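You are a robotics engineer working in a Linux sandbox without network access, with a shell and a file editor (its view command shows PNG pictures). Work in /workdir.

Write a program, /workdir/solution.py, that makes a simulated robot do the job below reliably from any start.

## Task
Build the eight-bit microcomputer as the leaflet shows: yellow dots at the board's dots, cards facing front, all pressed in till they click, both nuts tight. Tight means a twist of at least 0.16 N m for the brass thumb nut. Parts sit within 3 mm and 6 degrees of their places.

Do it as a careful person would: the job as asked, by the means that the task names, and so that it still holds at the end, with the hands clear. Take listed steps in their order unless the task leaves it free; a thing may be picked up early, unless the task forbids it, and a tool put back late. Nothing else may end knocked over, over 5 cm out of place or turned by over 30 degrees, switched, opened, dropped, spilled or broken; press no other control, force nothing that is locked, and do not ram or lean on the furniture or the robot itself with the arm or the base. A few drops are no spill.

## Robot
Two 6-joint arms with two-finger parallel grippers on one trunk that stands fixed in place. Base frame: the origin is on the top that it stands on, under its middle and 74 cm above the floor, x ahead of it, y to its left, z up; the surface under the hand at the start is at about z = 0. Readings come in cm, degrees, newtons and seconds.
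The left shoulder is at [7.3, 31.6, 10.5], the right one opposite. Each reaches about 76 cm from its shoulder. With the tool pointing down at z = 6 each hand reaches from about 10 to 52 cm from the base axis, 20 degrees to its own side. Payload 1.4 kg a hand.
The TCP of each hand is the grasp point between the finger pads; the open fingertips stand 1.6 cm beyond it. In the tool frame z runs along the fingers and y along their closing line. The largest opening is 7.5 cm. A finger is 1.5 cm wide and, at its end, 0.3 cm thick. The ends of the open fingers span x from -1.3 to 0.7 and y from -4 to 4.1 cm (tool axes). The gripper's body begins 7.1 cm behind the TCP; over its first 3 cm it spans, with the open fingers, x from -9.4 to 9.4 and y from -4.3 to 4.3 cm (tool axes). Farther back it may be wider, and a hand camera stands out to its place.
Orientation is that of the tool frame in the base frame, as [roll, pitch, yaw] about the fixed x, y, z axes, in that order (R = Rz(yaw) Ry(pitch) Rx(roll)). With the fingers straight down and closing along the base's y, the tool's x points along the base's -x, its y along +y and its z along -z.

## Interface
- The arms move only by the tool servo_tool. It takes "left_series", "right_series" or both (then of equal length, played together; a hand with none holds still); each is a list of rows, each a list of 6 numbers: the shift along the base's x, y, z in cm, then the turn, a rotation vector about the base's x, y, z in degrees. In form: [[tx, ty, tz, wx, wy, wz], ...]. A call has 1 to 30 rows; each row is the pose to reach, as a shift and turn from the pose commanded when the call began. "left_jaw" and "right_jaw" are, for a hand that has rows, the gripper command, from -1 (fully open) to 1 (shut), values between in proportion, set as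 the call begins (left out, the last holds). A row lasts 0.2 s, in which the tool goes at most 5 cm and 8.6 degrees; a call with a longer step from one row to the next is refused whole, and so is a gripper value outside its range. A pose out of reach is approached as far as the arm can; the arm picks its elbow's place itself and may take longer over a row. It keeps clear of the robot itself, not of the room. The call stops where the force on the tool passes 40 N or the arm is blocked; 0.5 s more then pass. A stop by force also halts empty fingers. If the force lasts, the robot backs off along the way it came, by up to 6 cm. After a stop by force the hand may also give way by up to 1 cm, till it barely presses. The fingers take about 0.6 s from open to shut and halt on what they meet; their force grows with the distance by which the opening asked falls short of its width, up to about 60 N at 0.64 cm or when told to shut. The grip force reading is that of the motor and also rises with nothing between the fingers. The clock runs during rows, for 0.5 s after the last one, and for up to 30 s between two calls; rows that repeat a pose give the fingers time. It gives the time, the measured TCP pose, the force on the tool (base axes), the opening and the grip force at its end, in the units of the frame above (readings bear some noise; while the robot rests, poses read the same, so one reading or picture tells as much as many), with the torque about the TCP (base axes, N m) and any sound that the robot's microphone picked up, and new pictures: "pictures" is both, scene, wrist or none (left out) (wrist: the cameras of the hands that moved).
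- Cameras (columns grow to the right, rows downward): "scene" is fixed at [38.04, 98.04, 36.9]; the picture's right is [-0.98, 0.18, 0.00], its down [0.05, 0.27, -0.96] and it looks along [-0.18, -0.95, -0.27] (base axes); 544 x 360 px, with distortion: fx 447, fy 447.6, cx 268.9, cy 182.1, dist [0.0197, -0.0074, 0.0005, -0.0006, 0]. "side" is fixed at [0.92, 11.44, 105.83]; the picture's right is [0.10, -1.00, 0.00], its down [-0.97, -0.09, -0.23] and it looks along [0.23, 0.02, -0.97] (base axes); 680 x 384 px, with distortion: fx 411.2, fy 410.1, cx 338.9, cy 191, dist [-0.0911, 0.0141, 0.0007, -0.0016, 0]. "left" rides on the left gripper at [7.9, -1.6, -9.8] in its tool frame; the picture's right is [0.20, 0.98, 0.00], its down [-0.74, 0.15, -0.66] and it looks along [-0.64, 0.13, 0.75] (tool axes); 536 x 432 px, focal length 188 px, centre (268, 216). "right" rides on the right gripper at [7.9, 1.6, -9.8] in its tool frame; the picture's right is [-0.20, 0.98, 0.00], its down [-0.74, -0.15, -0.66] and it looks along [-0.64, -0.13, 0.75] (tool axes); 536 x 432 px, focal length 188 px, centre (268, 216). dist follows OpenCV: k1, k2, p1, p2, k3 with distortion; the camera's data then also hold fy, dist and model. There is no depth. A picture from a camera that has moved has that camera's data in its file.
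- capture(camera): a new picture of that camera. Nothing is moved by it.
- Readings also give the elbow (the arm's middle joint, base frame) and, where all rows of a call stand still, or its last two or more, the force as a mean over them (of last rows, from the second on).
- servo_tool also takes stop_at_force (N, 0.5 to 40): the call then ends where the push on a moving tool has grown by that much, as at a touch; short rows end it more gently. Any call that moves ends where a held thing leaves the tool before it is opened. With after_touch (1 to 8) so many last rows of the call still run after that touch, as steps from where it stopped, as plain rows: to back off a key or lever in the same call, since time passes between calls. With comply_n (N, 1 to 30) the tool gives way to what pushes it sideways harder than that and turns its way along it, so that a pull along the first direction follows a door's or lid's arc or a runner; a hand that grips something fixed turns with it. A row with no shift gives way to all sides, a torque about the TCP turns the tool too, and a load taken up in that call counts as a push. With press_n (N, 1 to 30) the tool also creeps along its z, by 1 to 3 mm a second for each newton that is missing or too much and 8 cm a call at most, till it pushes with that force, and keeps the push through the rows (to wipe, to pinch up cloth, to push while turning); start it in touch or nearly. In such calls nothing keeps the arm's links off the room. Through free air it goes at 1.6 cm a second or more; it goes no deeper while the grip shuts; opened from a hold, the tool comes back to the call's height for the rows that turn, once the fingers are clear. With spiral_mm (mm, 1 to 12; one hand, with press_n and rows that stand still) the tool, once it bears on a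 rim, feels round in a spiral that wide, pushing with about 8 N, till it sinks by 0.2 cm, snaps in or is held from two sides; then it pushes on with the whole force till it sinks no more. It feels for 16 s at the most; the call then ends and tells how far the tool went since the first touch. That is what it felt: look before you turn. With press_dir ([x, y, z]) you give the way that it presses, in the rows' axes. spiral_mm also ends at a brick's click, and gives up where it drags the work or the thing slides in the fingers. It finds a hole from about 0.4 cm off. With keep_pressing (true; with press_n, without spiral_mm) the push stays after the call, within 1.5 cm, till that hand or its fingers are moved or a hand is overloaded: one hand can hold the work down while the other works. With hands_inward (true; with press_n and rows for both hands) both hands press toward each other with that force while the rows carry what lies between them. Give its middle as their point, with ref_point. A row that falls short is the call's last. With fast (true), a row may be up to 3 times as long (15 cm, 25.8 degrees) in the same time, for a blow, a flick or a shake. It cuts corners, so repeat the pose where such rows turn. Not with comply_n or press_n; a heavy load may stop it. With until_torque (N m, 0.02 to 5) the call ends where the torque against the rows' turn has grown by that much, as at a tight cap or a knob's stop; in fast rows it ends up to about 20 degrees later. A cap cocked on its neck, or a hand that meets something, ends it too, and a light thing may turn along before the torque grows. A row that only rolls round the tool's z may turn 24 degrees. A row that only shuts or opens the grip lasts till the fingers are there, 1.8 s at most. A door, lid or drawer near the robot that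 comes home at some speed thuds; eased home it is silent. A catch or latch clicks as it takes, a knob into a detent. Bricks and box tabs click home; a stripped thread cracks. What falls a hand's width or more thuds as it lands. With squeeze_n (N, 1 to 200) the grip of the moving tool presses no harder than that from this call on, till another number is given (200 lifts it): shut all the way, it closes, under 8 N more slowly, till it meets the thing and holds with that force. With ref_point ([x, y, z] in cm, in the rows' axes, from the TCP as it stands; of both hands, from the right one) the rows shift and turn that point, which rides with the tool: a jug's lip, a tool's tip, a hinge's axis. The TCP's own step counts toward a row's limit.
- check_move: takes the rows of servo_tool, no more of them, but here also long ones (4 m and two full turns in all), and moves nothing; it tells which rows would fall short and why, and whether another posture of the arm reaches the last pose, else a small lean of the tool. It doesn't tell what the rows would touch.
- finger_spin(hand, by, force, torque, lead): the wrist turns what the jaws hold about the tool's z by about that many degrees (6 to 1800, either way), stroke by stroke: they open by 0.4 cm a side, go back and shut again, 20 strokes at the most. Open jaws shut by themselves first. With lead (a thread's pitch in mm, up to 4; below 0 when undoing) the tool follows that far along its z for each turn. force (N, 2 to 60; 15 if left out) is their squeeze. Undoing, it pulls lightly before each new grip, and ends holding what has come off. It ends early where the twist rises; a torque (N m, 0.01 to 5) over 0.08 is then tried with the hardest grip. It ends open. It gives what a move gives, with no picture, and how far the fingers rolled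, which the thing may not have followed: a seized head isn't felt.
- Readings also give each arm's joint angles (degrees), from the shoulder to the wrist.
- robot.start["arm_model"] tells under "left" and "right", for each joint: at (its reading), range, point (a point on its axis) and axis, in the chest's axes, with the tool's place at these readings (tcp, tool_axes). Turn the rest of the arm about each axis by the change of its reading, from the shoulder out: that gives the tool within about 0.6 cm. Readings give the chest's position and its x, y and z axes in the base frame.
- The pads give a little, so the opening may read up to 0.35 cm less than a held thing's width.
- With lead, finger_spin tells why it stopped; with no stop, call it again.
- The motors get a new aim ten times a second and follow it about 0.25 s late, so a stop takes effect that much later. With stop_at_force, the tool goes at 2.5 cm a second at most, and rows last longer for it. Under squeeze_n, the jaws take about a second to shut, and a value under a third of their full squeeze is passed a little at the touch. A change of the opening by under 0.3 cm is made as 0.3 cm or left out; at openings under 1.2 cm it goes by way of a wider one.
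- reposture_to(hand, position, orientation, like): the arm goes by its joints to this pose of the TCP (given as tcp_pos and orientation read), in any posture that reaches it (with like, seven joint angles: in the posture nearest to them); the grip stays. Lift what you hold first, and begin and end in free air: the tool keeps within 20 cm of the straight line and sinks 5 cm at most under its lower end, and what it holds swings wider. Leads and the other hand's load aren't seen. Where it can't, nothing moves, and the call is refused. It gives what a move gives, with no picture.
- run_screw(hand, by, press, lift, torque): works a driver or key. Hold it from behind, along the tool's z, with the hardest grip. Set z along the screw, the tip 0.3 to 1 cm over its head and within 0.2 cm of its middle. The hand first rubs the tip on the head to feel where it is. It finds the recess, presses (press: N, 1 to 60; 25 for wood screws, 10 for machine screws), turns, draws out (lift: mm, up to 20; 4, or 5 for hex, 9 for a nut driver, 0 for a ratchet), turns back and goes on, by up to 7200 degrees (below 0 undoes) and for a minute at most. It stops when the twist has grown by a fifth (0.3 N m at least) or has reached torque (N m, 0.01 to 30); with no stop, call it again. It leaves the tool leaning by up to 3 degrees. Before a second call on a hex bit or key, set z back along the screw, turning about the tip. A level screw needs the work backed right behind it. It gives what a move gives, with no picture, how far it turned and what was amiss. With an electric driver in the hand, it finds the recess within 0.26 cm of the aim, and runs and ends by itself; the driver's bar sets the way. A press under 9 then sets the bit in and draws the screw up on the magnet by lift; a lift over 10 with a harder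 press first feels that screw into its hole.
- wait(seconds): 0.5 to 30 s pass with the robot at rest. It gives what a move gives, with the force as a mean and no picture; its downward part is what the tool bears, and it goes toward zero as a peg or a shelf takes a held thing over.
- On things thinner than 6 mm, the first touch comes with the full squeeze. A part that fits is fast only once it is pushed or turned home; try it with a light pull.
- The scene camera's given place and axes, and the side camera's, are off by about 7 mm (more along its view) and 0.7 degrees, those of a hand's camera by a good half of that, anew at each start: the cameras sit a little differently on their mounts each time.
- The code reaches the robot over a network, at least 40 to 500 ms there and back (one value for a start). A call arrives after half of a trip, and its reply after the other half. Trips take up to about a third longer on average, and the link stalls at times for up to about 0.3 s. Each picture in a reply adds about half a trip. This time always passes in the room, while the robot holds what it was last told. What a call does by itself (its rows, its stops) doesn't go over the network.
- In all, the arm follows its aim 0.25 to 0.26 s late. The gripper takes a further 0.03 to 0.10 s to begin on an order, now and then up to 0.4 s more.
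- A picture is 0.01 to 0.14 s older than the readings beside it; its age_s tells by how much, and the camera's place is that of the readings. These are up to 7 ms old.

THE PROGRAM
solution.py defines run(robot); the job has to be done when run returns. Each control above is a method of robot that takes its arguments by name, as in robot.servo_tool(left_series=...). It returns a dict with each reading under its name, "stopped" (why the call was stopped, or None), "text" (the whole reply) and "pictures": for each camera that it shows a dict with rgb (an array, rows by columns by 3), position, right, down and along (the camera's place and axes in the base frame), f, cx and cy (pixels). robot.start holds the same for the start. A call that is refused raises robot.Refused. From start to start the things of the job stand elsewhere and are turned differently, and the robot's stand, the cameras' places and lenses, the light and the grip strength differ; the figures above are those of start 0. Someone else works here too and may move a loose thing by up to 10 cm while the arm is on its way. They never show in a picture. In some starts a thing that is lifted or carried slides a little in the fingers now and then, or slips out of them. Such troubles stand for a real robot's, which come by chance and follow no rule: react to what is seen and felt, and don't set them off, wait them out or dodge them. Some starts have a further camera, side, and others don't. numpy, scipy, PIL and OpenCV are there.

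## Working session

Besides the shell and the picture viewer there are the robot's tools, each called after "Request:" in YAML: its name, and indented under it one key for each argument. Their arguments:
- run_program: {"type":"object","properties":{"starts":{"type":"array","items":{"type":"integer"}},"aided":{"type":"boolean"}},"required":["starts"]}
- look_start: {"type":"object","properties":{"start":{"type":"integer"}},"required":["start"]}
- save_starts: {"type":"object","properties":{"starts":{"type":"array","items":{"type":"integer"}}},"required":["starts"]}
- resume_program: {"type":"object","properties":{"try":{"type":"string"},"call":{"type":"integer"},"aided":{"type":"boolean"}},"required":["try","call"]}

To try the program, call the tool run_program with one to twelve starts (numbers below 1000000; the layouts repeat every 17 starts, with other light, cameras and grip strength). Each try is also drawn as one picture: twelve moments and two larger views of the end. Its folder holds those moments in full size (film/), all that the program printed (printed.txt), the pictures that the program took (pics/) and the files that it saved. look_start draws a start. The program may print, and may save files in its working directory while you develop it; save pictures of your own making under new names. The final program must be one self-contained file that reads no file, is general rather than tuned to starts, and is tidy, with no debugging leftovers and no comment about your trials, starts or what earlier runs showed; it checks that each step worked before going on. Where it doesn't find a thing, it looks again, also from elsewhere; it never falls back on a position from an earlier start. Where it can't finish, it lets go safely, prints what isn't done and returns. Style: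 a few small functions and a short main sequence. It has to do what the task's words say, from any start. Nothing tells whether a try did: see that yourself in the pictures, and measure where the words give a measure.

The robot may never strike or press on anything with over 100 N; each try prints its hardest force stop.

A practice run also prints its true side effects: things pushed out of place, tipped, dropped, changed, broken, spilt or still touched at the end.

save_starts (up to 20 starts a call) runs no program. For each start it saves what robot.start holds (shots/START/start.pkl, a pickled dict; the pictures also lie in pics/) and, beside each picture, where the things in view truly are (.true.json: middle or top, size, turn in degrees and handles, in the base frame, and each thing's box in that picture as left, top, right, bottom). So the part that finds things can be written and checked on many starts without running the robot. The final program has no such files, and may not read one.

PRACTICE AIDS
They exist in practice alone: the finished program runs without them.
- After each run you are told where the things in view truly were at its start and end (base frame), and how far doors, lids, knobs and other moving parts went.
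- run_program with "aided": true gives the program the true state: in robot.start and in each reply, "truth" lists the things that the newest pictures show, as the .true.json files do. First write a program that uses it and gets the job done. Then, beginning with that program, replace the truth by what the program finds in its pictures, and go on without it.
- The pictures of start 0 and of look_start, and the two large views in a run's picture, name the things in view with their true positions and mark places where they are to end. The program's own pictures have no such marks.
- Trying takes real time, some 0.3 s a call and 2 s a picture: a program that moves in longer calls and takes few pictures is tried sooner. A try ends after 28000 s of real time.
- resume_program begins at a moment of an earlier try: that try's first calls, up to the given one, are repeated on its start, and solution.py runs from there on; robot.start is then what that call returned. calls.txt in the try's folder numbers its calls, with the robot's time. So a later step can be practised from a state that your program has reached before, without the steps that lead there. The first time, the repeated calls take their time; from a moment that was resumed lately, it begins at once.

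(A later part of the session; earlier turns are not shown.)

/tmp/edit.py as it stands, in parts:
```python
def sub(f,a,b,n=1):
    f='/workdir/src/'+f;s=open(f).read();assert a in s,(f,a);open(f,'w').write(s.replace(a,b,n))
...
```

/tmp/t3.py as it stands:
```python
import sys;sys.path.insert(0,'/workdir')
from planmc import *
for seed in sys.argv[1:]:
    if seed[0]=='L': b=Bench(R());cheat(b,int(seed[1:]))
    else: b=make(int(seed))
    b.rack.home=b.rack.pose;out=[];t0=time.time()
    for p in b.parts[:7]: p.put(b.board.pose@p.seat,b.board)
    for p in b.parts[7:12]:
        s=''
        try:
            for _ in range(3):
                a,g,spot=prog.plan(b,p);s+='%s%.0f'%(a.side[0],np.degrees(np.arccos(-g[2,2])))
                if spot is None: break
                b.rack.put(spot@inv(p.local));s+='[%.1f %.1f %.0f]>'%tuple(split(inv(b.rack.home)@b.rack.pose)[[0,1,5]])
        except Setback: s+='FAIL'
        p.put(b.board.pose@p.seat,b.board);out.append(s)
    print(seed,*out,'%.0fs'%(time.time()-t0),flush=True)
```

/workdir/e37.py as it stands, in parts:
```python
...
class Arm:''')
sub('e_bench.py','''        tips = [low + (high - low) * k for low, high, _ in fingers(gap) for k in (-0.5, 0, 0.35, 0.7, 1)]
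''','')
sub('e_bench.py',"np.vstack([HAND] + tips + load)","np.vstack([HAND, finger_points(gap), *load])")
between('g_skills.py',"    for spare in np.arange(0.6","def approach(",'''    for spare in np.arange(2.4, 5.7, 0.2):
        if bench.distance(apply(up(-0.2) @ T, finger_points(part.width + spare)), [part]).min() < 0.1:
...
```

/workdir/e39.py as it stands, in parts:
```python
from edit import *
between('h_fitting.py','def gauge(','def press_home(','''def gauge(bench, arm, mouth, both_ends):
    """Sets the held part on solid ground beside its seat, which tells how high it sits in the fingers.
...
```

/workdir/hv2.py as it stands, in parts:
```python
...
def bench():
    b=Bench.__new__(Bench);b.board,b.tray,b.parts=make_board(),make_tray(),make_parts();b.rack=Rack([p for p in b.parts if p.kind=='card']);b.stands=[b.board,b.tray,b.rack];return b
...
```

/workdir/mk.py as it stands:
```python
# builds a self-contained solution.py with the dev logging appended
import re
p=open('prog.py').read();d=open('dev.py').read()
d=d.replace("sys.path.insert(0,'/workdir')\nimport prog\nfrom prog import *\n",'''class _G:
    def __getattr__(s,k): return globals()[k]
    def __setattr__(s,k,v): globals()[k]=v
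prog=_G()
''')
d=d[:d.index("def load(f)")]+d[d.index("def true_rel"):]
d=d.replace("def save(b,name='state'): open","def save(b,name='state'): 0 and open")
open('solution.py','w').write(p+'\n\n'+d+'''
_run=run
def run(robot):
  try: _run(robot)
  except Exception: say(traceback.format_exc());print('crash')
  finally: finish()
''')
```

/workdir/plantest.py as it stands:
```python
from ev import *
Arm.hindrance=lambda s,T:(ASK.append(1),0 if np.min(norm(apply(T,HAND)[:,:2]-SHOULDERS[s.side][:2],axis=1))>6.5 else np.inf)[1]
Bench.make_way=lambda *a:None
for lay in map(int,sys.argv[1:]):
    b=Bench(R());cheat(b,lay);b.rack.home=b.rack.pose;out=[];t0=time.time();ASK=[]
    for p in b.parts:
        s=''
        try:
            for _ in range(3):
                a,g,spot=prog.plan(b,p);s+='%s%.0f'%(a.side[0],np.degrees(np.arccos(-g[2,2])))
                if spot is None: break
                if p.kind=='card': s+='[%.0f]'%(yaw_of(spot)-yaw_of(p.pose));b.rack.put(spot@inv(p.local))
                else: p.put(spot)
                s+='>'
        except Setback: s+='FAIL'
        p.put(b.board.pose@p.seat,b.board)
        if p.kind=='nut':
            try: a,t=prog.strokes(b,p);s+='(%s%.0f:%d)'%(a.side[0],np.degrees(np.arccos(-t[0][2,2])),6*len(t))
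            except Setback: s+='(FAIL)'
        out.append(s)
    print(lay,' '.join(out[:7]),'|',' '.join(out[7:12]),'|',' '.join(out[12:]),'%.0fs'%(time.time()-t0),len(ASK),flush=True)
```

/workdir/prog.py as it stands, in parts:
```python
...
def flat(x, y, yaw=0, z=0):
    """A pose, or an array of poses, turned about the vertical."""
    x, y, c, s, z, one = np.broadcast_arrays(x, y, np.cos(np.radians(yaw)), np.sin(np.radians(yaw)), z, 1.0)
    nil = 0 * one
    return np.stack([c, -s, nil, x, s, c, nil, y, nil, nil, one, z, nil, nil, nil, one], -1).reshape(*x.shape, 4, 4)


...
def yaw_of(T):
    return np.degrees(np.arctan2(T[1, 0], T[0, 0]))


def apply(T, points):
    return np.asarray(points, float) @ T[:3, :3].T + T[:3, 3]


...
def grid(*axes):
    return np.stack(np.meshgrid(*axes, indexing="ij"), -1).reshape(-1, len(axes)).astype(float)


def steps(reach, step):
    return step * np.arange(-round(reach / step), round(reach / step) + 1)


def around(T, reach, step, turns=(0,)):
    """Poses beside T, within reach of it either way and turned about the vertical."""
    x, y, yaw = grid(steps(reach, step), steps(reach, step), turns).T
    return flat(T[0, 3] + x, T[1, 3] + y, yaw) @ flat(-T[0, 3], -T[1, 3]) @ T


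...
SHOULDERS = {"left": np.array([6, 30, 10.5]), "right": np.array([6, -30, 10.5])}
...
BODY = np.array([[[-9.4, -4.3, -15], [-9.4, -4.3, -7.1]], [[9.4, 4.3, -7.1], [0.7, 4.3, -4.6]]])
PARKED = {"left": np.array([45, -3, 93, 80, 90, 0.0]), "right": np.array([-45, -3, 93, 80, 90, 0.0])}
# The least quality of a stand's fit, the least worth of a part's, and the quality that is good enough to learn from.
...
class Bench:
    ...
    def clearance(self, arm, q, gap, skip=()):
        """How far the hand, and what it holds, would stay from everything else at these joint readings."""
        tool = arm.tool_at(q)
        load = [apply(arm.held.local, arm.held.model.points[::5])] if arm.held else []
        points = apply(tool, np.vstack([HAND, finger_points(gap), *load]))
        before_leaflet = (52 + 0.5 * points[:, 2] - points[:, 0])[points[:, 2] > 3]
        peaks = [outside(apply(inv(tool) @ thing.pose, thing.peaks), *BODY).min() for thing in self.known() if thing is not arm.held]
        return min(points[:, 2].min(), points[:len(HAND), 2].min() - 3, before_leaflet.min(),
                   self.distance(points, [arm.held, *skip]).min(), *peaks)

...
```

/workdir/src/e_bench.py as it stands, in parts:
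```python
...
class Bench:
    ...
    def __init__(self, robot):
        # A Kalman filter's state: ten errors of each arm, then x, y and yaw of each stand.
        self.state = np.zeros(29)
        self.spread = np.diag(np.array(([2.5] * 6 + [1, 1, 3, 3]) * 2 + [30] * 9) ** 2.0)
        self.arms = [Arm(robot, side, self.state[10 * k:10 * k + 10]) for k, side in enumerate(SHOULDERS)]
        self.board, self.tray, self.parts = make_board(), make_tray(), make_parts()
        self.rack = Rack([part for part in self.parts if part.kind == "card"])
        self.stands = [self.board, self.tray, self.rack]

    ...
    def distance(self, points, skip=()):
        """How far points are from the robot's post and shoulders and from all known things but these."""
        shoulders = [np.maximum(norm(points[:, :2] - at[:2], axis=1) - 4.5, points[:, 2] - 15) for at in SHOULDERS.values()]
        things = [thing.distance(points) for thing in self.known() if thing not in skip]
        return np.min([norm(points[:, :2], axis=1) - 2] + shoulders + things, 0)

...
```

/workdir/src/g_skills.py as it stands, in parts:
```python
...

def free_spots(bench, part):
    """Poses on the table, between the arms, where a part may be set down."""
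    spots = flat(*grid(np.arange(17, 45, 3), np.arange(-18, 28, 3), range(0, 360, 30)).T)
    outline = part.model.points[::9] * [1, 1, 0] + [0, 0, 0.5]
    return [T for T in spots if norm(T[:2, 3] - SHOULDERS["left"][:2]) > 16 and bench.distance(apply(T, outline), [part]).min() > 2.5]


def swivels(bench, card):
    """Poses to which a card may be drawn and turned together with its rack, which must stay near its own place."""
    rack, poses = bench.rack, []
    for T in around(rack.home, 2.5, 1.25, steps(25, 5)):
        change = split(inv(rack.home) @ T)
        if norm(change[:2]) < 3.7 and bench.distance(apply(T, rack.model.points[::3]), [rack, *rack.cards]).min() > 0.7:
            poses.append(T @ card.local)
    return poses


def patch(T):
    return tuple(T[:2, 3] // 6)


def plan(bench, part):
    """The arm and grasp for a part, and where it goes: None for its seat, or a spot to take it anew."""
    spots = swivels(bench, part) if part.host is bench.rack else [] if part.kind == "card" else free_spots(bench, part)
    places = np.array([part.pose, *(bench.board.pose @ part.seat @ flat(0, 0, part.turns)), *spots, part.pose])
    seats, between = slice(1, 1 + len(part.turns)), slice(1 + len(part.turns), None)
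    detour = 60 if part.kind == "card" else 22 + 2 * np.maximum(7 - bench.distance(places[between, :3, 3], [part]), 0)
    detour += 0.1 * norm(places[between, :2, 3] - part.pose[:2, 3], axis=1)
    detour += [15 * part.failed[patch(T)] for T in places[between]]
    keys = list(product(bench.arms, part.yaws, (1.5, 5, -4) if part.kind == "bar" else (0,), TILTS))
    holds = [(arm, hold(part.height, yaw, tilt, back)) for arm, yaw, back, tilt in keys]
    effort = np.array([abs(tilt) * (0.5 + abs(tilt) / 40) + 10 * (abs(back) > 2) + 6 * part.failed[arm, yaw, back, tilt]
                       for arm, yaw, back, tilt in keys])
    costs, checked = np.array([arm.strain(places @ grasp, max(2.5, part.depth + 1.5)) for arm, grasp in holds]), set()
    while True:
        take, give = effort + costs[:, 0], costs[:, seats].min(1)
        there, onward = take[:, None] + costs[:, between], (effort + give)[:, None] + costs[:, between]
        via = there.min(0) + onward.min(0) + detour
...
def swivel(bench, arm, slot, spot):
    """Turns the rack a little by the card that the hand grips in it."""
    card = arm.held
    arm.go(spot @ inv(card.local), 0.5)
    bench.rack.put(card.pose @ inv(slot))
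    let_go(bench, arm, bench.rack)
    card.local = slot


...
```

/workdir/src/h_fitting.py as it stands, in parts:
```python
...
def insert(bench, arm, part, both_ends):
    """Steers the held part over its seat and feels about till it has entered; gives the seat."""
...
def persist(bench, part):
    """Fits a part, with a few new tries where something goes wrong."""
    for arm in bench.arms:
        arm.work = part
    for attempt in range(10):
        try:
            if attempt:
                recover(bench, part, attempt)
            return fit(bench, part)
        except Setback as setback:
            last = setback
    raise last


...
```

```bash
cd /workdir; cat > /tmp/e3.py <<'E'
import sys;sys.path.insert(0,'/workdir')
from edit import *
between('g_skills.py','def free_spots(','def patch(','''def free_spots(bench, part):
    """Poses on the table, between the arms, where a part may be set down, and what each costs."""
    outline = part.model.points[::9] * [1, 1, 0] + [0, 0, 0.5]
    for T in flat(*grid(np.arange(17, 45, 3), np.arange(-18, 28, 3), range(0, 360, 30)).T):
        spare = bench.distance(apply(T, outline), [part]).min()
        if spare > 2.5 and norm(T[:2, 3] - SHOULDERS["left"][:2]) > 16:
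            yield T, 22 + 2 * max(6 - spare, 0) + 0.1 * norm((T - part.pose)[:2, 3])


def swivels(bench, card):
    """Poses to which a card may be brought together with its rack, which must stay near its own place, and their costs."""
    rack = bench.rack
    for T in around(rack.home, 2.5, 1.25, steps(25, 5)):
        shift, turn = norm((T - rack.home)[:2, 3]), abs(yaw_of(inv(rack.home) @ T))
        if shift < 3.7 and bench.distance(apply(T, rack.model.points[::3]), [rack, *rack.cards]).min() > 0.7:
            yield T @ card.local, 55 + 2 * shift + (turn / 6) ** 2


''')
between('g_skills.py','    spots = swivels(bench, part) if','    keys = list(','''    stops = swivels(bench, part) if part.host is bench.rack else [] if part.kind == "card" else free_spots(bench, part)
    spots, detour = zip(*stops, (part.pose, np.inf))
    places = np.array([part.pose, *(bench.board.pose @ part.seat @ flat(0, 0, part.turns)), *spots])
    seats, between = slice(1, 1 + len(part.turns)), slice(1 + len(part.turns), None)
    detour = np.add(detour, [15 * part.failed[patch(T)] for T in spots])
''')
sub('g_skills.py','"""Turns the rack a little by the card that the hand grips in it."""','"""Draws and turns the rack a little by the card that the hand grips in it."""')
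sub('h_fitting.py','''        except Setback as setback:
            last = setback''','''        except (Setback, bench.robot.Refused) as setback:
            last = setback''')
sub('e_bench.py','''        self.state = np.zeros(29)
''','''        self.state, self.robot = np.zeros(29), robot
''')
E
python /tmp/e3.py; ./build.sh; (OMP_NUM_THREADS=1 python /tmp/t3.py 3 11 14 15 17 19 30 52 54 25 28 33 > /tmp/a.txt;  OMP_NUM_THREADS=1 python plantest.py 0 1 2 3 4 >> /tmp/a.txt) & OMP_NUM_THREADS=1 python plantest.py 5 6 7 8 9 10 11 12 13 14 15 16 >/tmp/b.txt; wait; cat /tmp/a.txt /tmp/b.txt; grep -A12 " swivel" runs/038_start17[57]/log.txt | grep -E "swivel|see rack|plan" | cut -c1-170
```

```text
3 l10 l15 l5[-1.8 -2.1 -10]>l20 l30 l40 2s
11 l5 r45[2.2 1.8 0]>l5 l5 l5 l5 3s
14 l5[-0.7 -2.4 -20]>r40 l5 l5 l5 l5 3s
15 l5 r40[0.5 1.2 0]>l5 l5 l5 l5 2s
17 l5[1.5 -3.2 -15]>r45 r30 FAIL l10 l5 2s
19 l5[2.6 2.4 25]>l10 FAIL l5 l5 l10 2s
30 l10 l5[-1.1 1.4 -5]>l10 l15 l15 l20 3s
52 l5[-0.3 2.5 25]>l10 FAIL l5 l5 l15 2s
54 l5[0.0 0.0 10]>l5 l15[0.1 2.8 15]>l5 l5 l5 l5 3s
25 l5[0.0 0.0 15]>l5 l10 l5 l5 l5 2s
28 l5[-0.0 -0.0 -10]>l10 l5[-1.3 3.3 -15]>l15 l15 l20 l20 3s
33 l15 l15 l10 l15 l5[0.1 2.5 15]>l5 2s
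0 l5 l15 l5 l5 r10 r15 r5 | l5 l5 l5 l5 l5 | l5 l15(l10:168) l5(l0:222) 18s 44
1 r5 r5 r5 r5 r5 r5 r5 | l5 l20 l5 l5 l5 | l5 r20(l5:222) r10(l0:222) 15s 47
2 l10 l15 l5 l5 r5 r15 r5 | l5 l5 l5 l5 l5 | l5 l25(l5:222) l10(l0:222) 14s 50
3 r25 r10 r20 r5 r10 r5 r5 | l5 l5 l5 l5 l5 | l5 r20(l0:222) r5(r0:222) 13s 46
4 l15 l20 l5 l5 r5 r10 r5 | l5 l5 l5 l5 l5 | l5 r5>l5(l0:222) l20(l5:222) 12s 58
5 r5 r5 l5 l5 r5 r5 l5 | l5 l5 l5 l5 l5[15]>l5 | l5 l25(l0:222) r25(r30:114) 18s 193
6 l5 l20 l5 l5 r5>l5 l15 r5>l20 | l5 l5 l5 l5 l5 | l5 r15(l0:222) l5(l0:222) 17s 86
7 l5 l5 l5 l5 l5 l15 l5 | l5[15]>l5 l15 l5 l5 l10 | l5 l5(l5:222) l5(l0:222) 16s 58
8 r10 r10 r5 r5 r5 r5 r5 | l5 l5 l5 l5 l5 | l5 r5>l5(l0:222) r25(l0:222) 17s 50
9 r5 r5 r5 r5 r5 r5 r5 | l10 l5 l5 l5 l5 | l10 r20(l15:138) r5(l0:222) 15s 44
10 l15 r25 l5 l5 r5 r10 r5 | l5 l25 l5 l5 l5 | l5 r5>l5(l5:222) l10(l0:222) 14s 54
11 l5 l5 l5 l5 l5 l5 l5 | l5 l5 l5 l5 l5 | l5 l5(l5:222) l5(l0:222) 12s 46
12 r5 r5 r5 r20>r5 r5 r5 r15 | l15 l10 l10 l5 l5 | r15 r25(l25:138) r5(r0:222) 16s 52
13 r5 r5 r5 r5 r5 r5 r5 | l15 l15 l10 l10 l5 | r10 r20(r25:126) r5(r0:222) 16s 45
14 r5>l5 r5>l5 r5>l5 r5>l5 r5>l5 r5>l5 r10>l5 | l10 l10 l15 l15 l20 | l15 r5(r0:222) r15(r20:138) 23s 72
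15 l5 l5 l5 l5 l5 r5 l5 | l5 l5 l5 l5 l5 | l5 l15(l0:222) l5(l0:222) 14s 46
16 r5 r5 r5 r30>r5 r5 r5 r30>r5 | l5 l5 l5 l5 l5 | l5 r5(l0:222) r5(r0:222) 14s 60
runs/038_start177/log.txt:[496]  swivel
runs/038_start177/log.txt-[503]  plan red card left tilt 5 [ 50.34  -7.07 122.76  57.49  83.35 106.5 ] None 0.4s
runs/038_start177/log.txt-[508]     see rack  w 0.30 q 0.42 3 [ 0.04 -0.03 -0.31 -0.62  0.94 -1.05]
runs/038_start177/log.txt-[510]     see rack  w 0.25 q 0.38  [ 0.07  0.03 -0.08 -0.19  0.14 -0.01]
runs/038_start177/log.txt-[514]     see rack  w 0.22 q 0.34  [-0.15 -0.05  0.02  0.12 -0.44  0.33]
```

```bash
cd /workdir; cat > /tmp/e4.py <<'E'
import sys;sys.path.insert(0,'/workdir')
from edit import *
between('g_skills.py','    rack = bench.rack\n    for T in around(rack.home','            yield T @ card','''    rack, outline = bench.rack, bench.rack.model.points[::3]
    farthest = max(LEAFLET_X - 2, apply(rack.home, outline)[:, 0].max())
    for T in around(rack.home, 2.5, 1.25, steps(25, 5)):
        shift, turn, points = norm((T - rack.home)[:2, 3]), abs(yaw_of(inv(rack.home) @ T)), apply(T, outline)
        if shift < 3.7 and points[:, 0].max() <= farthest and bench.distance(points, [rack, *rack.cards]).min() > 0.7:
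''')
sub('e_bench.py','before_leaflet = (52 + 0.5','before_leaflet = (LEAFLET_X + 0.5')
sub('e_bench.py','PARKED = {','LEAFLET_X = 52  # the leaflet stands beyond this, leaning back\nPARKED = {')
E
python /tmp/e4.py; ./build.sh; (OMP_NUM_THREADS=1 python smoke.py 7; grep -E "swivel|plan.*card" /tmp/smoke/log.txt | cut -c1-170;  OMP_NUM_THREADS=1 python smoke.py 9 0.002; OMP_NUM_THREADS=1 python smoke.py 0 0 real) 2>&1 | tail -40; python mk.py; cp prog.py prog_039.py
```

```text
calls 1255 []
[481]  plan red card left tilt 5 [ 65.27   4.89 110.58  59.15  88.85 -36.77] [ 21.17  53.07   0.8    2.06  -1.26 -62.99] 0.4s
[494]  swivel
[500]  plan red card left tilt 10 [ 46.03  -7.08 125.45  56.19  81.3  109.24] None 0.3s
[549]  plan yellow card left tilt 20 [ 46.14 -29.09 143.85  56.3   71.89 110.16] None 0.5s
[595]  plan blue card left tilt 5 [ 43.61  11.48 104.75  60.14  85.87 106.64] None 0.3s
[646]  plan white card left tilt 5 [ 46.15   3.02 114.36  58.81  86.03 109.18] None 0.4s
[693]  plan black card left tilt 15 [ 79.98  12.28 107.02  71.47 100.76 -35.7 ] None 0.4s
      1 the right arm was held thing left the tool
      3 the right arm was stopped by force
calls 1317 []
      1 the processor did not click
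survey the board is not to be seen
calls 1387 []
```

```bash
cd /workdir; sed -i 's|55 + 2 \* shift + (turn / 6) \*\* 2|58 + 2 * shift + max(turn - 20, 0.05 * turn)|' src/g_skills.py; ./build.sh; (OMP_NUM_THREADS=1 python /tmp/t3.py L5 L7 3 11 14 15 17 19 30 52 54 25 28 33;  OMP_NUM_THREADS=1 python smoke.py 7) 2>&1 | tail -40; python mk.py; cp prog.py prog_039.py
```

```text
L5 l5 l5 l5 l5 l5[0.0 0.0 20]>l5 2s
L7 l5[0.0 0.0 20]>l5 l10 l5 l5 l5 2s
3 l10 l15 l5[0.0 0.0 -20]>l20 l30 l45 1s
11 l5 r45[2.2 1.8 0]>l5 l5 l5 l5 3s
14 l5[-0.7 -2.4 -20]>r40 l5 l5 l5 l5 3s
15 l5 r40[0.5 1.2 0]>l5 l5 l5 l5 2s
17 l5[1.5 -3.2 -25]>r40 r35 FAIL l10 l5 1s
19 l5[2.6 2.4 25]>l10 FAIL l5 l5 l10 2s
30 l10 l5[0.2 1.2 -15]>l15 l15 l15 l20 2s
52 l5[-0.3 2.5 25]>l10 FAIL l5 l5 l15 2s
54 l5[0.0 0.0 10]>l5 l15[0.1 2.8 20]>l5 l5 l5 l5 2s
25 l5[0.0 0.0 20]>l5 l5 l5 l5 l5 2s
28 l5[-0.0 -0.0 -10]>l10 l5[-0.6 1.7 -20]>l15 l15 l20 l20 2s
33 l15 l15 l10 l15 l5[0.1 1.2 20]>l5 2s
      1 the black card may stand askew
      1 the white card may stand askew
      1 the yellow card may stand askew
calls 1362 []
```

Request:
run_program:
  starts: [187,188,189,192,193,194,198,199,200,201,202,203]
  aided: true

```text
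start 187: the program ran to its end; ended at 3110 s after 1427 calls; force stops 0; side effects: none; picture: runs/039_start187/film.png
truly, at the start (base frame, cm): green main board middle [38.1, 14.7, 4.9], turned -89.0 degrees; hold-down bar middle [38.1, 32.6, 0.5], turned -96.0 degrees; white processor chip middle [29.2, -10.0, 0.8], turned -89.0 degrees; black memory chip middle [19.8, -17.1, 0.8], turned -89.0 degrees; black memory chip middle [24.4, -9.8, 0.8], turned -89.0 degrees; grey window chip middle [14.8, -10.0, 0.8], turned -89.0 degrees; purple timer chip middle [24.6, -17.0, 0.8], turned -89.0 degrees; silver clock module middle [29.4, -17.4, 0.9], turned -89.0 degrees; blue relay middle [15.0, -17.2, 1.3], turned -89.0 degrees; red circuit card middle [30.4, 45.1, 3.9], turned -75.0 degrees; yellow circuit card middle [22.3, 42.9, 3.9], turned -75.0 degrees; blue circuit card middle [38.5, 47.3, 3.9], turned -75.0 degrees; white circuit card middle [34.5, 46.2, 3.9], turned -75.0 degrees; black circuit card middle [26.4, 44.0, 3.9], turned -75.0 degrees; brass thumb nut middle [34.2, -16.5, 1.1], turned -89.0 degrees; brass thumb nut middle [34.0, -9.3, 1.1], turned -89.0 degrees
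truly, at the end (base frame, cm): green main board middle [38.1, 14.7, 4.9], turned -89.0 degrees; hold-down bar middle [38.1, 20.9, 8.5], turned -89.0 degrees; white processor chip middle [44.4, 9.1, 1.9], turned -89.0 degrees; black memory chip middle [40.4, 11.8, 1.9], turned -89.0 degrees; black memory chip middle [40.5, 6.0, 1.9], turned -89.0 degrees; grey window chip middle [36.4, 11.7, 1.9], turned -89.0 degrees; purple timer chip middle [36.5, 5.9, 1.9], turned -88.0 degrees; silver clock module middle [32.2, 11.6, 1.9], turned -89.0 degrees; blue relay middle [32.3, 5.8, 2.4], turned -88.0 degrees; red circuit card middle [43.2, 21.0, 4.9], turned -89.0 degrees; yellow circuit card middle [40.6, 21.0, 4.9], turned -89.0 degrees; blue circuit card middle [38.0, 20.9, 4.9], turned -89.0 degrees; white circuit card middle [35.4, 20.9, 4.9], turned -89.0 degrees; black circuit card middle [32.8, 20.8, 4.9], turned -89.0 degrees; brass thumb nut middle [29.8, 20.8, 9.7], turned -63.0 degrees; brass thumb nut middle [46.2, 21.1, 9.7], turned -86.0 degrees

start 188: the program ran to its end; ended at 2914 s after 1357 calls; force stops 0; side effects: none; picture: runs/039_start188/film.png
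truly, at the start (base frame, cm): green main board middle [28.7, 2.4, 4.9], turned -93.0 degrees; hold-down bar middle [49.0, 20.5, 0.5], turned -5.0 degrees; white processor chip middle [42.6, -18.8, 0.8], turned -90.0 degrees; black memory chip middle [33.0, -25.5, 0.8], turned -90.0 degrees; black memory chip middle [37.8, -18.4, 0.8], turned -90.0 degrees; grey window chip middle [28.2, -18.3, 0.8], turned -90.0 degrees; purple timer chip middle [37.8, -25.6, 0.8], turned -90.0 degrees; silver clock module middle [42.6, -26.2, 0.9], turned -90.0 degrees; blue relay middle [28.2, -25.5, 1.3], turned -90.0 degrees; red circuit card middle [27.6, 37.0, 3.9], turned -102.0 degrees; yellow circuit card middle [19.3, 38.8, 3.9], turned -102.0 degrees; blue circuit card middle [35.8, 35.2, 3.9], turned -102.0 degrees; white circuit card middle [31.7, 36.1, 3.9], turned -102.0 degrees; black circuit card middle [23.4, 37.9, 3.9], turned -102.0 degrees; brass thumb nut middle [47.4, -25.4, 1.1], turned -90.0 degrees; brass thumb nut middle [47.4, -18.2, 1.1], turned -90.0 degrees
truly, at the end (base frame, cm): green main board middle [28.8, 2.4, 4.9], turned -93.0 degrees; hold-down bar middle [29.2, 8.6, 8.5], turned 87.0 degrees; white processor chip middle [34.7, -3.7, 1.9], turned -93.0 degrees; black memory chip middle [30.5, -6.5, 1.9], turned -93.0 degrees; black memory chip middle [30.8, -0.7, 1.9], turned -93.0 degrees; grey window chip middle [26.8, -0.5, 1.9], turned -93.0 degrees; purple timer chip middle [26.5, -6.3, 1.9], turned -93.0 degrees; silver clock module middle [22.6, -0.3, 1.9], turned -93.0 degrees; blue relay middle [22.3, -6.1, 2.4], turned -94.0 degrees; red circuit card middle [34.3, 8.3, 4.9], turned -93.0 degrees; yellow circuit card middle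 [31.7, 8.4, 4.9], turned -93.0 degrees; blue circuit card middle [29.1, 8.5, 4.9], turned -93.0 degrees; white circuit card middle [26.5, 8.7, 4.9], turned -93.0 degrees; black circuit card middle [23.9, 8.8, 4.9], turned -93.0 degrees; brass thumb nut middle [20.9, 9.0, 9.7], turned -134.0 degrees; brass thumb nut middle [37.3, 8.1, 9.7], turned -153.0 degrees

start 189: the program ran to its end; ended at 3284 s after 1656 calls; force stops 0; side effects: none; picture: runs/039_start189/film.png
truly, at the start (base frame, cm): green main board middle [34.6, 16.1, 4.9], turned -90.0 degrees; hold-down bar middle [16.8, 19.6, 0.5], turned -174.0 degrees; white processor chip middle [33.1, -9.3, 0.8], turned -93.0 degrees; black memory chip middle [23.2, -15.7, 0.8], turned -93.0 degrees; black memory chip middle [28.3, -8.7, 0.8], turned -93.0 degrees; grey window chip middle [18.7, -8.3, 0.8], turned -93.0 degrees; purple timer chip middle [28.0, -15.9, 0.8], turned -93.0 degrees; silver clock module middle [32.8, -16.7, 0.9], turned -93.0 degrees; blue relay middle [18.4, -15.5, 1.3], turned -93.0 degrees; red circuit card middle [32.6, 40.0, 3.9], turned -86.0 degrees; yellow circuit card middle [24.2, 39.4, 3.9], turned -86.0 degrees; blue circuit card middle [40.9, 40.7, 3.9], turned -86.0 degrees; white circuit card middle [36.7, 40.3, 3.9], turned -86.0 degrees; black circuit card middle [28.4, 39.7, 3.9], turned -86.0 degrees; brass thumb nut middle [37.6, -16.1, 1.1], turned -93.0 degrees; brass thumb nut middle [37.9, -8.9, 1.1], turned -93.0 degrees
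truly, at the end (base frame, cm): green main board middle [34.7, 16.2, 4.9], turned -90.0 degrees; hold-down bar middle [34.7, 22.4, 8.5], turned -90.0 degrees; white processor chip middle [40.9, 10.4, 1.9], turned -90.0 degrees; black memory chip middle [36.9, 13.2, 1.9], turned -90.0 degrees; black memory chip middle [36.9, 7.4, 1.9], turned -90.0 degrees; grey window chip middle [32.9, 13.2, 1.9], turned -90.0 degrees; purple timer chip middle [32.9, 7.4, 1.9], turned -90.0 degrees; silver clock module middle [28.7, 13.2, 1.9], turned -90.0 degrees; blue relay middle [28.7, 7.4, 2.4], turned -90.0 degrees; red circuit card middle [39.8, 22.4, 4.9], turned -89.0 degrees; yellow circuit card middle [37.2, 22.4, 4.9], turned -90.0 degrees; blue circuit card middle [34.6, 22.4, 4.9], turned -90.0 degrees; white circuit card middle [32.0, 22.4, 4.9], turned -90.0 degrees; black circuit card middle [29.4, 22.4, 4.9], turned -90.0 degrees; brass thumb nut middle [42.8, 22.4, 9.7], turned 112.0 degrees; brass thumb nut middle [26.4, 22.4, 9.7], turned -113.0 degrees

start 192: the program ran to its end; ended at 2987 s after 1360 calls; force stops 0; side effects: none; picture: runs/039_start192/film.png
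truly, at the start (base frame, cm): green main board middle [23.0, 14.2, 4.9], turned -88.0 degrees; hold-down bar middle [29.8, 30.4, 0.5], turned -88.0 degrees; white processor chip middle [34.0, -7.5, 0.8], turned -90.0 degrees; black memory chip middle [24.5, -14.4, 0.8], turned -90.0 degrees; black memory chip middle [29.2, -7.2, 0.8], turned -90.0 degrees; grey window chip middle [19.6, -7.2, 0.8], turned -90.0 degrees; purple timer chip middle [29.3, -14.4, 0.8], turned -90.0 degrees; silver clock module middle [34.1, -14.9, 0.9], turned -90.0 degrees; blue relay middle [19.7, -14.4, 1.3], turned -90.0 degrees; red circuit card middle [28.0, 43.1, 3.9], turned -108.0 degrees; yellow circuit card middle [20.0, 45.8, 3.9], turned -108.0 degrees; blue circuit card middle [36.0, 40.5, 3.9], turned -108.0 degrees; white circuit card middle [32.0, 41.8, 3.9], turned -108.0 degrees; black circuit card middle [24.0, 44.4, 3.9], turned -108.0 degrees; brass thumb nut middle [38.9, -14.1, 1.1], turned -90.0 degrees; brass thumb nut middle [38.8, -6.9, 1.1], turned -90.0 degrees
truly, at the end (base frame, cm): green main board middle [23.1, 14.3, 4.9], turned -88.0 degrees; hold-down bar middle [23.0, 20.5, 8.5], turned -88.0 degrees; white processor chip middle [29.5, 8.7, 1.9], turned -89.0 degrees; black memory chip middle [25.4, 11.3, 1.9], turned -89.0 degrees; black memory chip middle [25.6, 5.5, 1.9], turned -88.0 degrees; grey window chip middle [21.4, 11.2, 1.9], turned -89.0 degrees; purple timer chip middle [21.6, 5.4, 1.9], turned -88.0 degrees; silver clock module middle [17.2, 11.1, 1.9], turned -89.0 degrees; blue relay middle [17.4, 5.3, 2.4], turned -88.0 degrees; red circuit card middle [28.1, 20.6, 4.9], turned -88.0 degrees; yellow circuit card middle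 [25.5, 20.6, 4.9], turned -88.0 degrees; blue circuit card middle [22.9, 20.4, 4.9], turned -88.0 degrees; white circuit card middle [20.3, 20.4, 4.9], turned -88.0 degrees; black circuit card middle [17.7, 20.3, 4.9], turned -88.0 degrees; brass thumb nut middle [14.7, 20.2, 9.7], turned -120.0 degrees; brass thumb nut middle [31.1, 20.7, 9.7], turned -60.0 degrees

start 193: the program ran to its end; ended at 3471 s after 1614 calls; force stops 0; side effects: none; picture: runs/039_start193/film.png
truly, at the start (base frame, cm): green main board middle [25.3, 15.7, 4.9], turned 180.0 degrees; hold-down bar middle [28.9, 53.0, 0.5], turned -81.0 degrees; white processor chip middle [32.7, -6.7, 0.8], turned -77.0 degrees; black memory chip middle [24.9, -15.5, 0.8], turned -77.0 degrees; black memory chip middle [27.9, -7.4, 0.8], turned -77.0 degrees; grey window chip middle [18.6, -9.5, 0.8], turned -77.0 degrees; purple timer chip middle [29.5, -14.4, 0.8], turned -77.0 degrees; silver clock module middle [34.3, -13.9, 0.9], turned -77.0 degrees; blue relay middle [20.2, -16.5, 1.3], turned -77.0 degrees; red circuit card middle [35.3, 39.0, 3.9], turned -110.0 degrees; yellow circuit card middle [27.4, 41.9, 3.9], turned -110.0 degrees; blue circuit card middle [43.2, 36.1, 3.9], turned -110.0 degrees; white circuit card middle [39.3, 37.5, 3.9], turned -110.0 degrees; black circuit card middle [31.4, 40.4, 3.9], turned -110.0 degrees; brass thumb nut middle [38.9, -12.1, 1.1], turned -77.0 degrees; brass thumb nut middle [37.3, -5.1, 1.1], turned -77.0 degrees
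truly, at the end (base frame, cm): green main board middle [25.4, 15.7, 4.9], turned -180.0 degrees; hold-down bar middle [31.5, 15.7, 8.5], turned -180.0 degrees; white processor chip middle [19.6, 9.5, 1.9], turned -180.0 degrees; black memory chip middle [22.4, 13.5, 1.9], turned -180.0 degrees; black memory chip middle [16.6, 13.5, 1.9], turned 180.0 degrees; grey window chip middle [22.4, 17.5, 1.9], turned -180.0 degrees; purple timer chip middle [16.6, 17.5, 1.9], turned -180.0 degrees; silver clock module middle [22.4, 21.7, 1.9], turned -180.0 degrees; blue relay middle [16.6, 21.7, 2.4], turned -180.0 degrees; red circuit card middle [31.6, 10.5, 4.9], turned -180.0 degrees; yellow circuit card middle [31.6, 13.1, 4.9], turned -180.0 degrees; blue circuit card middle [31.6, 15.7, 4.9], turned -180.0 degrees; white circuit card middle [31.6, 18.3, 4.9], turned 180.0 degrees; black circuit card middle [31.6, 20.9, 4.9], turned -180.0 degrees; brass thumb nut middle [31.6, 7.5, 9.7], turned -145.0 degrees; brass thumb nut middle [31.6, 23.9, 9.7], turned -31.0 degrees

start 194: the program ran to its end; ended at 1968 s after 997 calls; force stops 1, the hardest at 40 N; side effects: none; picture: runs/039_start194/film.png
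truly, at the start (base frame, cm): green main board middle [31.0, 21.5, 4.9], turned 14.0 degrees; hold-down bar middle [38.1, 38.9, 0.5], turned -76.0 degrees; white processor chip middle [29.0, -0.2, 0.8], turned -89.0 degrees; black memory chip middle [19.6, -7.3, 0.8], turned -89.0 degrees; black memory chip middle [24.2, 0.0, 0.8], turned -89.0 degrees; grey window chip middle [14.6, -0.2, 0.8], turned -89.0 degrees; purple timer chip middle [24.4, -7.1, 0.8], turned -89.0 degrees; silver clock module middle [29.2, -7.6, 0.9], turned -89.0 degrees; blue relay middle [14.8, -7.4, 1.3], turned -89.0 degrees; red circuit card middle [19.8, 54.3, 3.9], turned -78.0 degrees; yellow circuit card middle [11.6, 52.6, 3.9], turned -78.0 degrees; blue circuit card middle [28.1, 56.0, 3.9], turned -78.0 degrees; white circuit card middle [24.0, 55.2, 3.9], turned -78.0 degrees; black circuit card middle [15.7, 53.4, 3.9], turned -78.0 degrees; brass thumb nut middle [33.9, -6.7, 1.1], turned -89.0 degrees; brass thumb nut middle [33.8, 0.5, 1.1], turned -89.0 degrees
truly, at the end (base frame, cm): green main board middle [31.1, 21.5, 4.9], turned 14.0 degrees; hold-down bar middle [38.1, 38.9, 0.5], turned -76.0 degrees; white processor chip middle [35.1, 29.0, 1.9], turned 14.0 degrees; black memory chip middle [33.4, 24.4, 1.9], turned 14.0 degrees; black memory chip middle [39.0, 25.8, 1.9], turned 14.0 degrees; grey window chip middle [34.4, 20.5, 1.9], turned 14.0 degrees; purple timer chip middle [40.0, 22.0, 1.9], turned 13.0 degrees; silver clock module middle [35.4, 16.5, 1.9], turned 16.0 degrees; blue relay middle [41.1, 17.9, 2.4], turned 14.0 degrees; red circuit card middle [23.8, 25.0, 4.9], turned 14.0 degrees; yellow circuit card middle [9.5, 50.6, 3.9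], turned -65.0 degrees; blue circuit card middle [24.7, 57.9, 3.9], turned -65.0 degrees; white circuit card middle [20.9, 56.1, 3.9], turned -65.0 degrees; black circuit card middle [13.6, 52.8, 3.7], turned -65.0 degrees; brass thumb nut middle [34.0, -6.7, 1.1], turned -88.0 degrees; brass thumb nut middle [33.8, 0.5, 1.1], turned -88.0 degrees
Stopped: something is in the left arm's way. Not fitted: yellow card, blue card, white card, black card, bar, back nut, front nut.

start 198: the program ran to its end; ended at 2706 s after 1312 calls; force stops 0; side effects: none; picture: runs/039_start198/film.png
truly, at the start (base frame, cm): green main board middle [34.0, 25.0, 4.9], turned -153.0 degrees; hold-down bar middle [24.6, 45.0, 0.5], turned -95.0 degrees; white processor chip middle [31.2, 2.4, 0.8], turned -88.0 degrees; black memory chip middle [21.8, -4.8, 0.8], turned -88.0 degrees; black memory chip middle [26.3, 2.6, 0.8], turned -88.0 degrees; grey window chip middle [16.8, 2.2, 0.8], turned -88.0 degrees; purple timer chip middle [26.6, -4.6, 0.8], turned -88.0 degrees; silver clock module middle [31.5, -5.0, 0.9], turned -88.0 degrees; blue relay middle [17.1, -5.0, 1.3], turned -88.0 degrees; red circuit card middle [31.2, 56.6, 3.9], turned -76.0 degrees; yellow circuit card middle [23.0, 54.5, 3.9], turned -76.0 degrees; blue circuit card middle [39.3, 58.7, 3.9], turned -76.0 degrees; white circuit card middle [35.2, 57.6, 3.9], turned -76.0 degrees; black circuit card middle [27.1, 55.5, 3.9], turned -76.0 degrees; brass thumb nut middle [36.2, -4.0, 1.1], turned -88.0 degrees; brass thumb nut middle [35.9, 3.2, 1.1], turned -88.0 degrees
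truly, at the end (base frame, cm): green main board middle [34.0, 25.1, 4.9], turned -153.0 degrees; hold-down bar middle [39.5, 27.9, 8.5], turned -152.0 degrees; white processor chip middle [31.8, 16.9, 1.9], turned -152.0 degrees; black memory chip middle [32.4, 21.7, 1.9], turned -152.0 degrees; black memory chip middle [27.3, 19.0, 1.9], turned -152.0 degrees; grey window chip middle [30.6, 25.3, 1.9], turned -152.0 degrees; purple timer chip middle [25.4, 22.6, 1.9], turned -152.0 degrees; silver clock module middle [28.6, 29.0, 1.9], turned -152.0 degrees; blue relay middle [23.5, 26.3, 2.4], turned -152.0 degrees; red circuit card middle [42.0, 23.3, 4.9], turned -153.0 degrees; yellow circuit card middle [40.8, 25.6, 4.9], turned -153.0 degrees; blue circuit card middle [39.5, 27.9, 4.9], turned -153.0 degrees; white circuit card middle [38.4, 30.3, 4.9], turned -153.0 degrees; black circuit card middle [37.2, 32.6, 4.9], turned -153.0 degrees; brass thumb nut middle [35.8, 35.2, 9.7], turned 28.0 degrees; brass thumb nut middle [43.3, 20.7, 9.7], turned -89.0 degrees

start 199: the program ran to its end; ended at 2725 s after 1428 calls; force stops 0; side effects: none; picture: runs/039_start199/film.png
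truly, at the start (base frame, cm): green main board middle [37.3, -5.2, 4.9], turned -79.0 degrees; hold-down bar middle [15.6, 21.1, 0.5], turned -177.0 degrees; white processor chip middle [33.8, -30.8, 0.8], turned -93.0 degrees; black memory chip middle [23.9, -37.1, 0.8], turned -93.0 degrees; black memory chip middle [29.0, -30.2, 0.8], turned -93.0 degrees; grey window chip middle [19.4, -29.7, 0.8], turned -93.0 degrees; purple timer chip middle [28.7, -37.3, 0.8], turned -93.0 degrees; silver clock module middle [33.4, -38.2, 0.9], turned -93.0 degrees; blue relay middle [19.1, -36.9, 1.3], turned -93.0 degrees; red circuit card middle [41.9, 25.0, 3.9], turned -75.0 degrees; yellow circuit card middle [33.8, 22.8, 3.9], turned -75.0 degrees; blue circuit card middle [50.0, 27.1, 3.9], turned -75.0 degrees; white circuit card middle [45.9, 26.0, 3.9], turned -75.0 degrees; black circuit card middle [37.8, 23.9, 3.9], turned -75.0 degrees; brass thumb nut middle [38.3, -37.6, 1.1], turned -93.0 degrees; brass thumb nut middle [38.6, -30.4, 1.1], turned -93.0 degrees
truly, at the end (base frame, cm): green main board middle [37.3, -5.2, 4.9], turned -78.0 degrees; hold-down bar middle [36.1, 0.9, 8.5], turned 101.0 degrees; white processor chip middle [44.5, -9.6, 1.9], turned -79.0 degrees; black memory chip middle [40.1, -7.7, 1.9], turned -78.0 degrees; black memory chip middle [41.2, -13.4, 1.9], turned -78.0 degrees; grey window chip middle [36.1, -8.5, 1.9], turned -79.0 degrees; purple timer chip middle [37.3, -14.2, 1.9], turned -78.0 degrees; silver clock module middle [32.0, -9.3, 1.9], turned -79.0 degrees; blue relay middle [33.2, -15.0, 2.4], turned -79.0 degrees; red circuit card middle [41.2, 1.9, 4.9], turned -79.0 degrees; yellow circuit card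 middle [38.6, 1.4, 4.9], turned -79.0 degrees; blue circuit card middle [36.1, 0.9, 4.9], turned -79.0 degrees; white circuit card middle [33.5, 0.4, 4.9], turned -78.0 degrees; black circuit card middle [31.0, -0.2, 4.9], turned -78.0 degrees; brass thumb nut middle [28.0, -0.7, 9.7], turned 1.0 degrees; brass thumb nut middle [44.1, 2.5, 9.7], turned -57.0 degrees

start 200: the program ran to its end; ended at 2720 s after 1366 calls; force stops 0; side effects: none; picture: runs/039_start200/film.png
truly, at the start (base frame, cm): green main board middle [36.4, -6.9, 4.9], turned -88.0 degrees; hold-down bar middle [14.3, 10.1, 0.5], turned -73.0 degrees; white processor chip middle [36.4, -30.1, 0.8], turned -92.0 degrees; black memory chip middle [26.6, -36.5, 0.8], turned -92.0 degrees; black memory chip middle [31.7, -29.5, 0.8], turned -92.0 degrees; grey window chip middle [22.1, -29.2, 0.8], turned -92.0 degrees; purple timer chip middle [31.4, -36.7, 0.8], turned -92.0 degrees; silver clock module middle [36.1, -37.5, 0.9], turned -92.0 degrees; blue relay middle [21.8, -36.4, 1.3], turned -92.0 degrees; red circuit card middle [41.1, 26.3, 3.9], turned -73.0 degrees; yellow circuit card middle [33.1, 23.7, 3.9], turned -73.0 degrees; blue circuit card middle [49.1, 28.8, 3.9], turned -73.0 degrees; white circuit card middle [45.1, 27.5, 3.9], turned -73.0 degrees; black circuit card middle [37.1, 25.0, 3.9], turned -73.0 degrees; brass thumb nut middle [41.0, -36.9, 1.1], turned -92.0 degrees; brass thumb nut middle [41.3, -29.7, 1.1], turned -92.0 degrees
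truly, at the end (base frame, cm): green main board middle [36.4, -6.9, 4.9], turned -88.0 degrees; hold-down bar middle [36.2, -0.8, 8.5], turned -88.0 degrees; white processor chip middle [42.8, -12.5, 1.9], turned -88.0 degrees; black memory chip middle [39.0, -15.7, 1.9], turned -88.0 degrees; black memory chip middle [38.7, -9.9, 1.9], turned -88.0 degrees; grey window chip middle [34.7, -10.0, 1.9], turned -88.0 degrees; purple timer chip middle [35.0, -15.8, 1.9], turned -88.0 degrees; silver clock module middle [30.5, -10.2, 1.9], turned -88.0 degrees; blue relay middle [30.8, -16.0, 2.4], turned -87.0 degrees; red circuit card middle [41.4, -0.5, 4.9], turned -88.0 degrees; yellow circuit card middle [38.8, -0.6, 4.9], turned -88.0 degrees; blue circuit card middle [36.2, -0.7, 4.9], turned -88.0 degrees; white circuit card middle [33.6, -0.8, 4.9], turned -88.0 degrees; black circuit card middle [31.0, -0.9, 4.9], turned -88.0 degrees; brass thumb nut middle [28.0, -1.0, 9.7], turned -49.0 degrees; brass thumb nut middle [44.4, -0.4, 9.7], turned -180.0 degrees

start 201: the program ran to its end; ended at 3635 s after 1754 calls; force stops 0; side effects: none; picture: runs/039_start201/film.png
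truly, at the start (base frame, cm): green main board middle [34.0, 1.2, 4.9], turned 101.0 degrees; hold-down bar middle [8.8, 12.2, 0.5], turned -19.0 degrees; white processor chip middle [36.2, -23.5, 0.8], turned -93.0 degrees; black memory chip middle [26.2, -29.7, 0.8], turned -93.0 degrees; black memory chip middle [31.4, -22.8, 0.8], turned -93.0 degrees; grey window chip middle [21.8, -22.3, 0.8], turned -93.0 degrees; purple timer chip middle [31.0, -30.0, 0.8], turned -93.0 degrees; silver clock module middle [35.8, -30.9, 0.9], turned -93.0 degrees; blue relay middle [21.4, -29.5, 1.3], turned -93.0 degrees; red circuit card middle [28.7, 27.8, 3.9], turned -117.0 degrees; yellow circuit card middle [21.2, 31.6, 3.9], turned -117.0 degrees; blue circuit card middle [36.2, 24.0, 3.9], turned -117.0 degrees; white circuit card middle [32.5, 25.9, 3.9], turned -117.0 degrees; black circuit card middle [25.0, 29.7, 3.9], turned -117.0 degrees; brass thumb nut middle [40.6, -30.3, 1.1], turned -93.0 degrees; brass thumb nut middle [41.0, -23.1, 1.1], turned -93.0 degrees
truly, at the end (base frame, cm): green main board middle [34.0, 1.1, 4.9], turned 101.0 degrees; hold-down bar middle [35.3, -5.1, 8.5], turned -79.0 degrees; white processor chip middle [26.8, 5.6, 1.9], turned 101.0 degrees; black memory chip middle [30.2, 9.3, 1.9], turned 101.0 degrees; black memory chip middle [31.3, 3.6, 1.9], turned 101.0 degrees; grey window chip middle [35.2, 4.4, 1.9], turned 101.0 degrees; purple timer chip middle [34.1, 10.1, 1.9], turned 101.0 degrees; silver clock module middle [39.3, 5.2, 1.9], turned 101.0 degrees; blue relay middle [38.2, 10.9, 2.4], turned 100.0 degrees; red circuit card middle [30.1, -6.0, 4.9], turned 101.0 degrees; yellow circuit card middle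 [32.7, -5.5, 4.9], turned 101.0 degrees; blue circuit card middle [35.2, -5.0, 4.9], turned 101.0 degrees; white circuit card middle [37.8, -4.5, 4.9], turned 101.0 degrees; black circuit card middle [40.3, -4.0, 4.9], turned 101.0 degrees; brass thumb nut middle [27.2, -6.6, 9.7], turned 179.0 degrees; brass thumb nut middle [43.3, -3.4, 9.7], turned 50.0 degrees

start 202: the program ran to its end; ended at 3117 s after 1452 calls; force stops 0; side effects: none; picture: runs/039_start202/film.png
truly, at the start (base frame, cm): green main board middle [29.6, 12.9, 4.9], turned -19.0 degrees; hold-down bar middle [31.0, 34.0, 0.5], turned -100.0 degrees; white processor chip middle [26.7, -10.1, 0.8], turned -96.0 degrees; black memory chip middle [16.5, -15.9, 0.8], turned -96.0 degrees; black memory chip middle [22.0, -9.2, 0.8], turned -96.0 degrees; grey window chip middle [12.4, -8.3, 0.8], turned -96.0 degrees; purple timer chip middle [21.3, -16.4, 0.8], turned -96.0 degrees; silver clock module middle [26.0, -17.4, 0.9], turned -96.0 degrees; blue relay middle [11.7, -15.5, 1.3], turned -96.0 degrees; red circuit card middle [28.4, 46.6, 3.9], turned -76.0 degrees; yellow circuit card middle [20.3, 44.6, 3.9], turned -76.0 degrees; blue circuit card middle [36.6, 48.6, 3.9], turned -76.0 degrees; white circuit card middle [32.5, 47.6, 3.9], turned -76.0 degrees; black circuit card middle [24.3, 45.6, 3.9], turned -76.0 degrees; brass thumb nut middle [30.8, -17.1, 1.1], turned -96.0 degrees; brass thumb nut middle [31.5, -9.9, 1.1], turned -96.0 degrees
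truly, at the end (base frame, cm): green main board middle [29.7, 12.9, 4.9], turned -19.0 degrees; hold-down bar middle [23.8, 15.0, 8.5], turned 160.0 degrees; white processor chip middle [37.2, 16.9, 1.9], turned -20.0 degrees; black memory chip middle [38.7, 12.1, 1.9], turned -19.0 degrees; black memory chip middle [33.2, 14.0, 1.9], turned -19.0 degrees; grey window chip middle [31.9, 10.2, 1.9], turned -20.0 degrees; purple timer chip middle [37.4, 8.3, 1.9], turned -20.0 degrees; silver clock module middle [30.5, 6.3, 1.9], turned -19.0 degrees; blue relay middle [36.0, 4.4, 2.4], turned -19.0 degrees; red circuit card middle [25.5, 19.9, 4.9], turned -19.0 degrees; yellow circuit card middle [24.6, 17.4, 4.9], turned -19.0 degrees; blue circuit card middle [23.8, 15.0, 4.9], turned -20.0 degrees; white circuit card middle [23.0, 12.5, 4.9], turned -19.0 degrees; black circuit card middle [22.1, 10.1, 4.9], turned -19.0 degrees; brass thumb nut middle [26.5, 22.7, 9.7], turned -122.0 degrees; brass thumb nut middle [21.1, 7.3, 9.7], turned -32.0 degrees

start 203: the program ran to its end; ended at 3177 s after 1564 calls; force stops 0; side effects: none; picture: runs/039_start203/film.png
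truly, at the start (base frame, cm): green main board middle [23.1, -5.9, 4.9], turned -8.0 degrees; hold-down bar middle [32.0, 14.0, 0.5], turned 92.0 degrees; white processor chip middle [30.8, -25.7, 0.8], turned -83.0 degrees; black memory chip middle [22.1, -33.6, 0.8], turned -83.0 degrees; black memory chip middle [26.0, -25.8, 0.8], turned -83.0 degrees; grey window chip middle [16.5, -27.0, 0.8], turned -83.0 degrees; purple timer chip middle [26.8, -33.0, 0.8], turned -83.0 degrees; silver clock module middle [31.7, -33.0, 0.9], turned -83.0 degrees; blue relay middle [17.3, -34.1, 1.3], turned -83.0 degrees; red circuit card middle [35.0, 26.1, 3.9], turned -94.0 degrees; yellow circuit card middle [26.6, 26.7, 3.9], turned -94.0 degrees; blue circuit card middle [43.4, 25.5, 3.9], turned -94.0 degrees; white circuit card middle [39.2, 25.8, 3.9], turned -94.0 degrees; black circuit card middle [30.8, 26.4, 3.9], turned -94.0 degrees; brass thumb nut middle [36.4, -31.6, 1.1], turned -83.0 degrees; brass thumb nut middle [35.5, -24.5, 1.1], turned -83.0 degrees
truly, at the end (base frame, cm): green main board middle [23.1, -5.9, 4.9], turned -8.0 degrees; hold-down bar middle [17.0, -5.0, 8.5], turned -8.0 degrees; white processor chip middle [29.8, -0.6, 1.9], turned -8.0 degrees; black memory chip middle [26.4, -4.1, 1.9], turned -9.0 degrees; black memory chip middle [32.1, -5.0, 1.9], turned -9.0 degrees; grey window chip middle [25.8, -8.1, 1.9], turned -8.0 degrees; purple timer chip middle [31.6, -8.9, 1.9], turned -9.0 degrees; silver clock module middle [25.2, -12.2, 1.9], turned -8.0 degrees; blue relay middle [31.0, -13.1, 2.4], turned -9.0 degrees; red circuit card middle [17.8, 0.2, 4.9], turned -8.0 degrees; yellow circuit card middle [17.4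, -2.4, 4.9], turned -9.0 degrees; blue circuit card middle [17.0, -5.0, 4.9], turned -8.0 degrees; white circuit card middle [16.6, -7.6, 4.9], turned -8.0 degrees; black circuit card middle [16.2, -10.1, 4.9], turned -8.0 degrees; brass thumb nut middle [15.8, -13.1, 9.7], turned -157.0 degrees; brass thumb nut middle [18.2, 3.1, 9.7], turned -37.0 degrees
```

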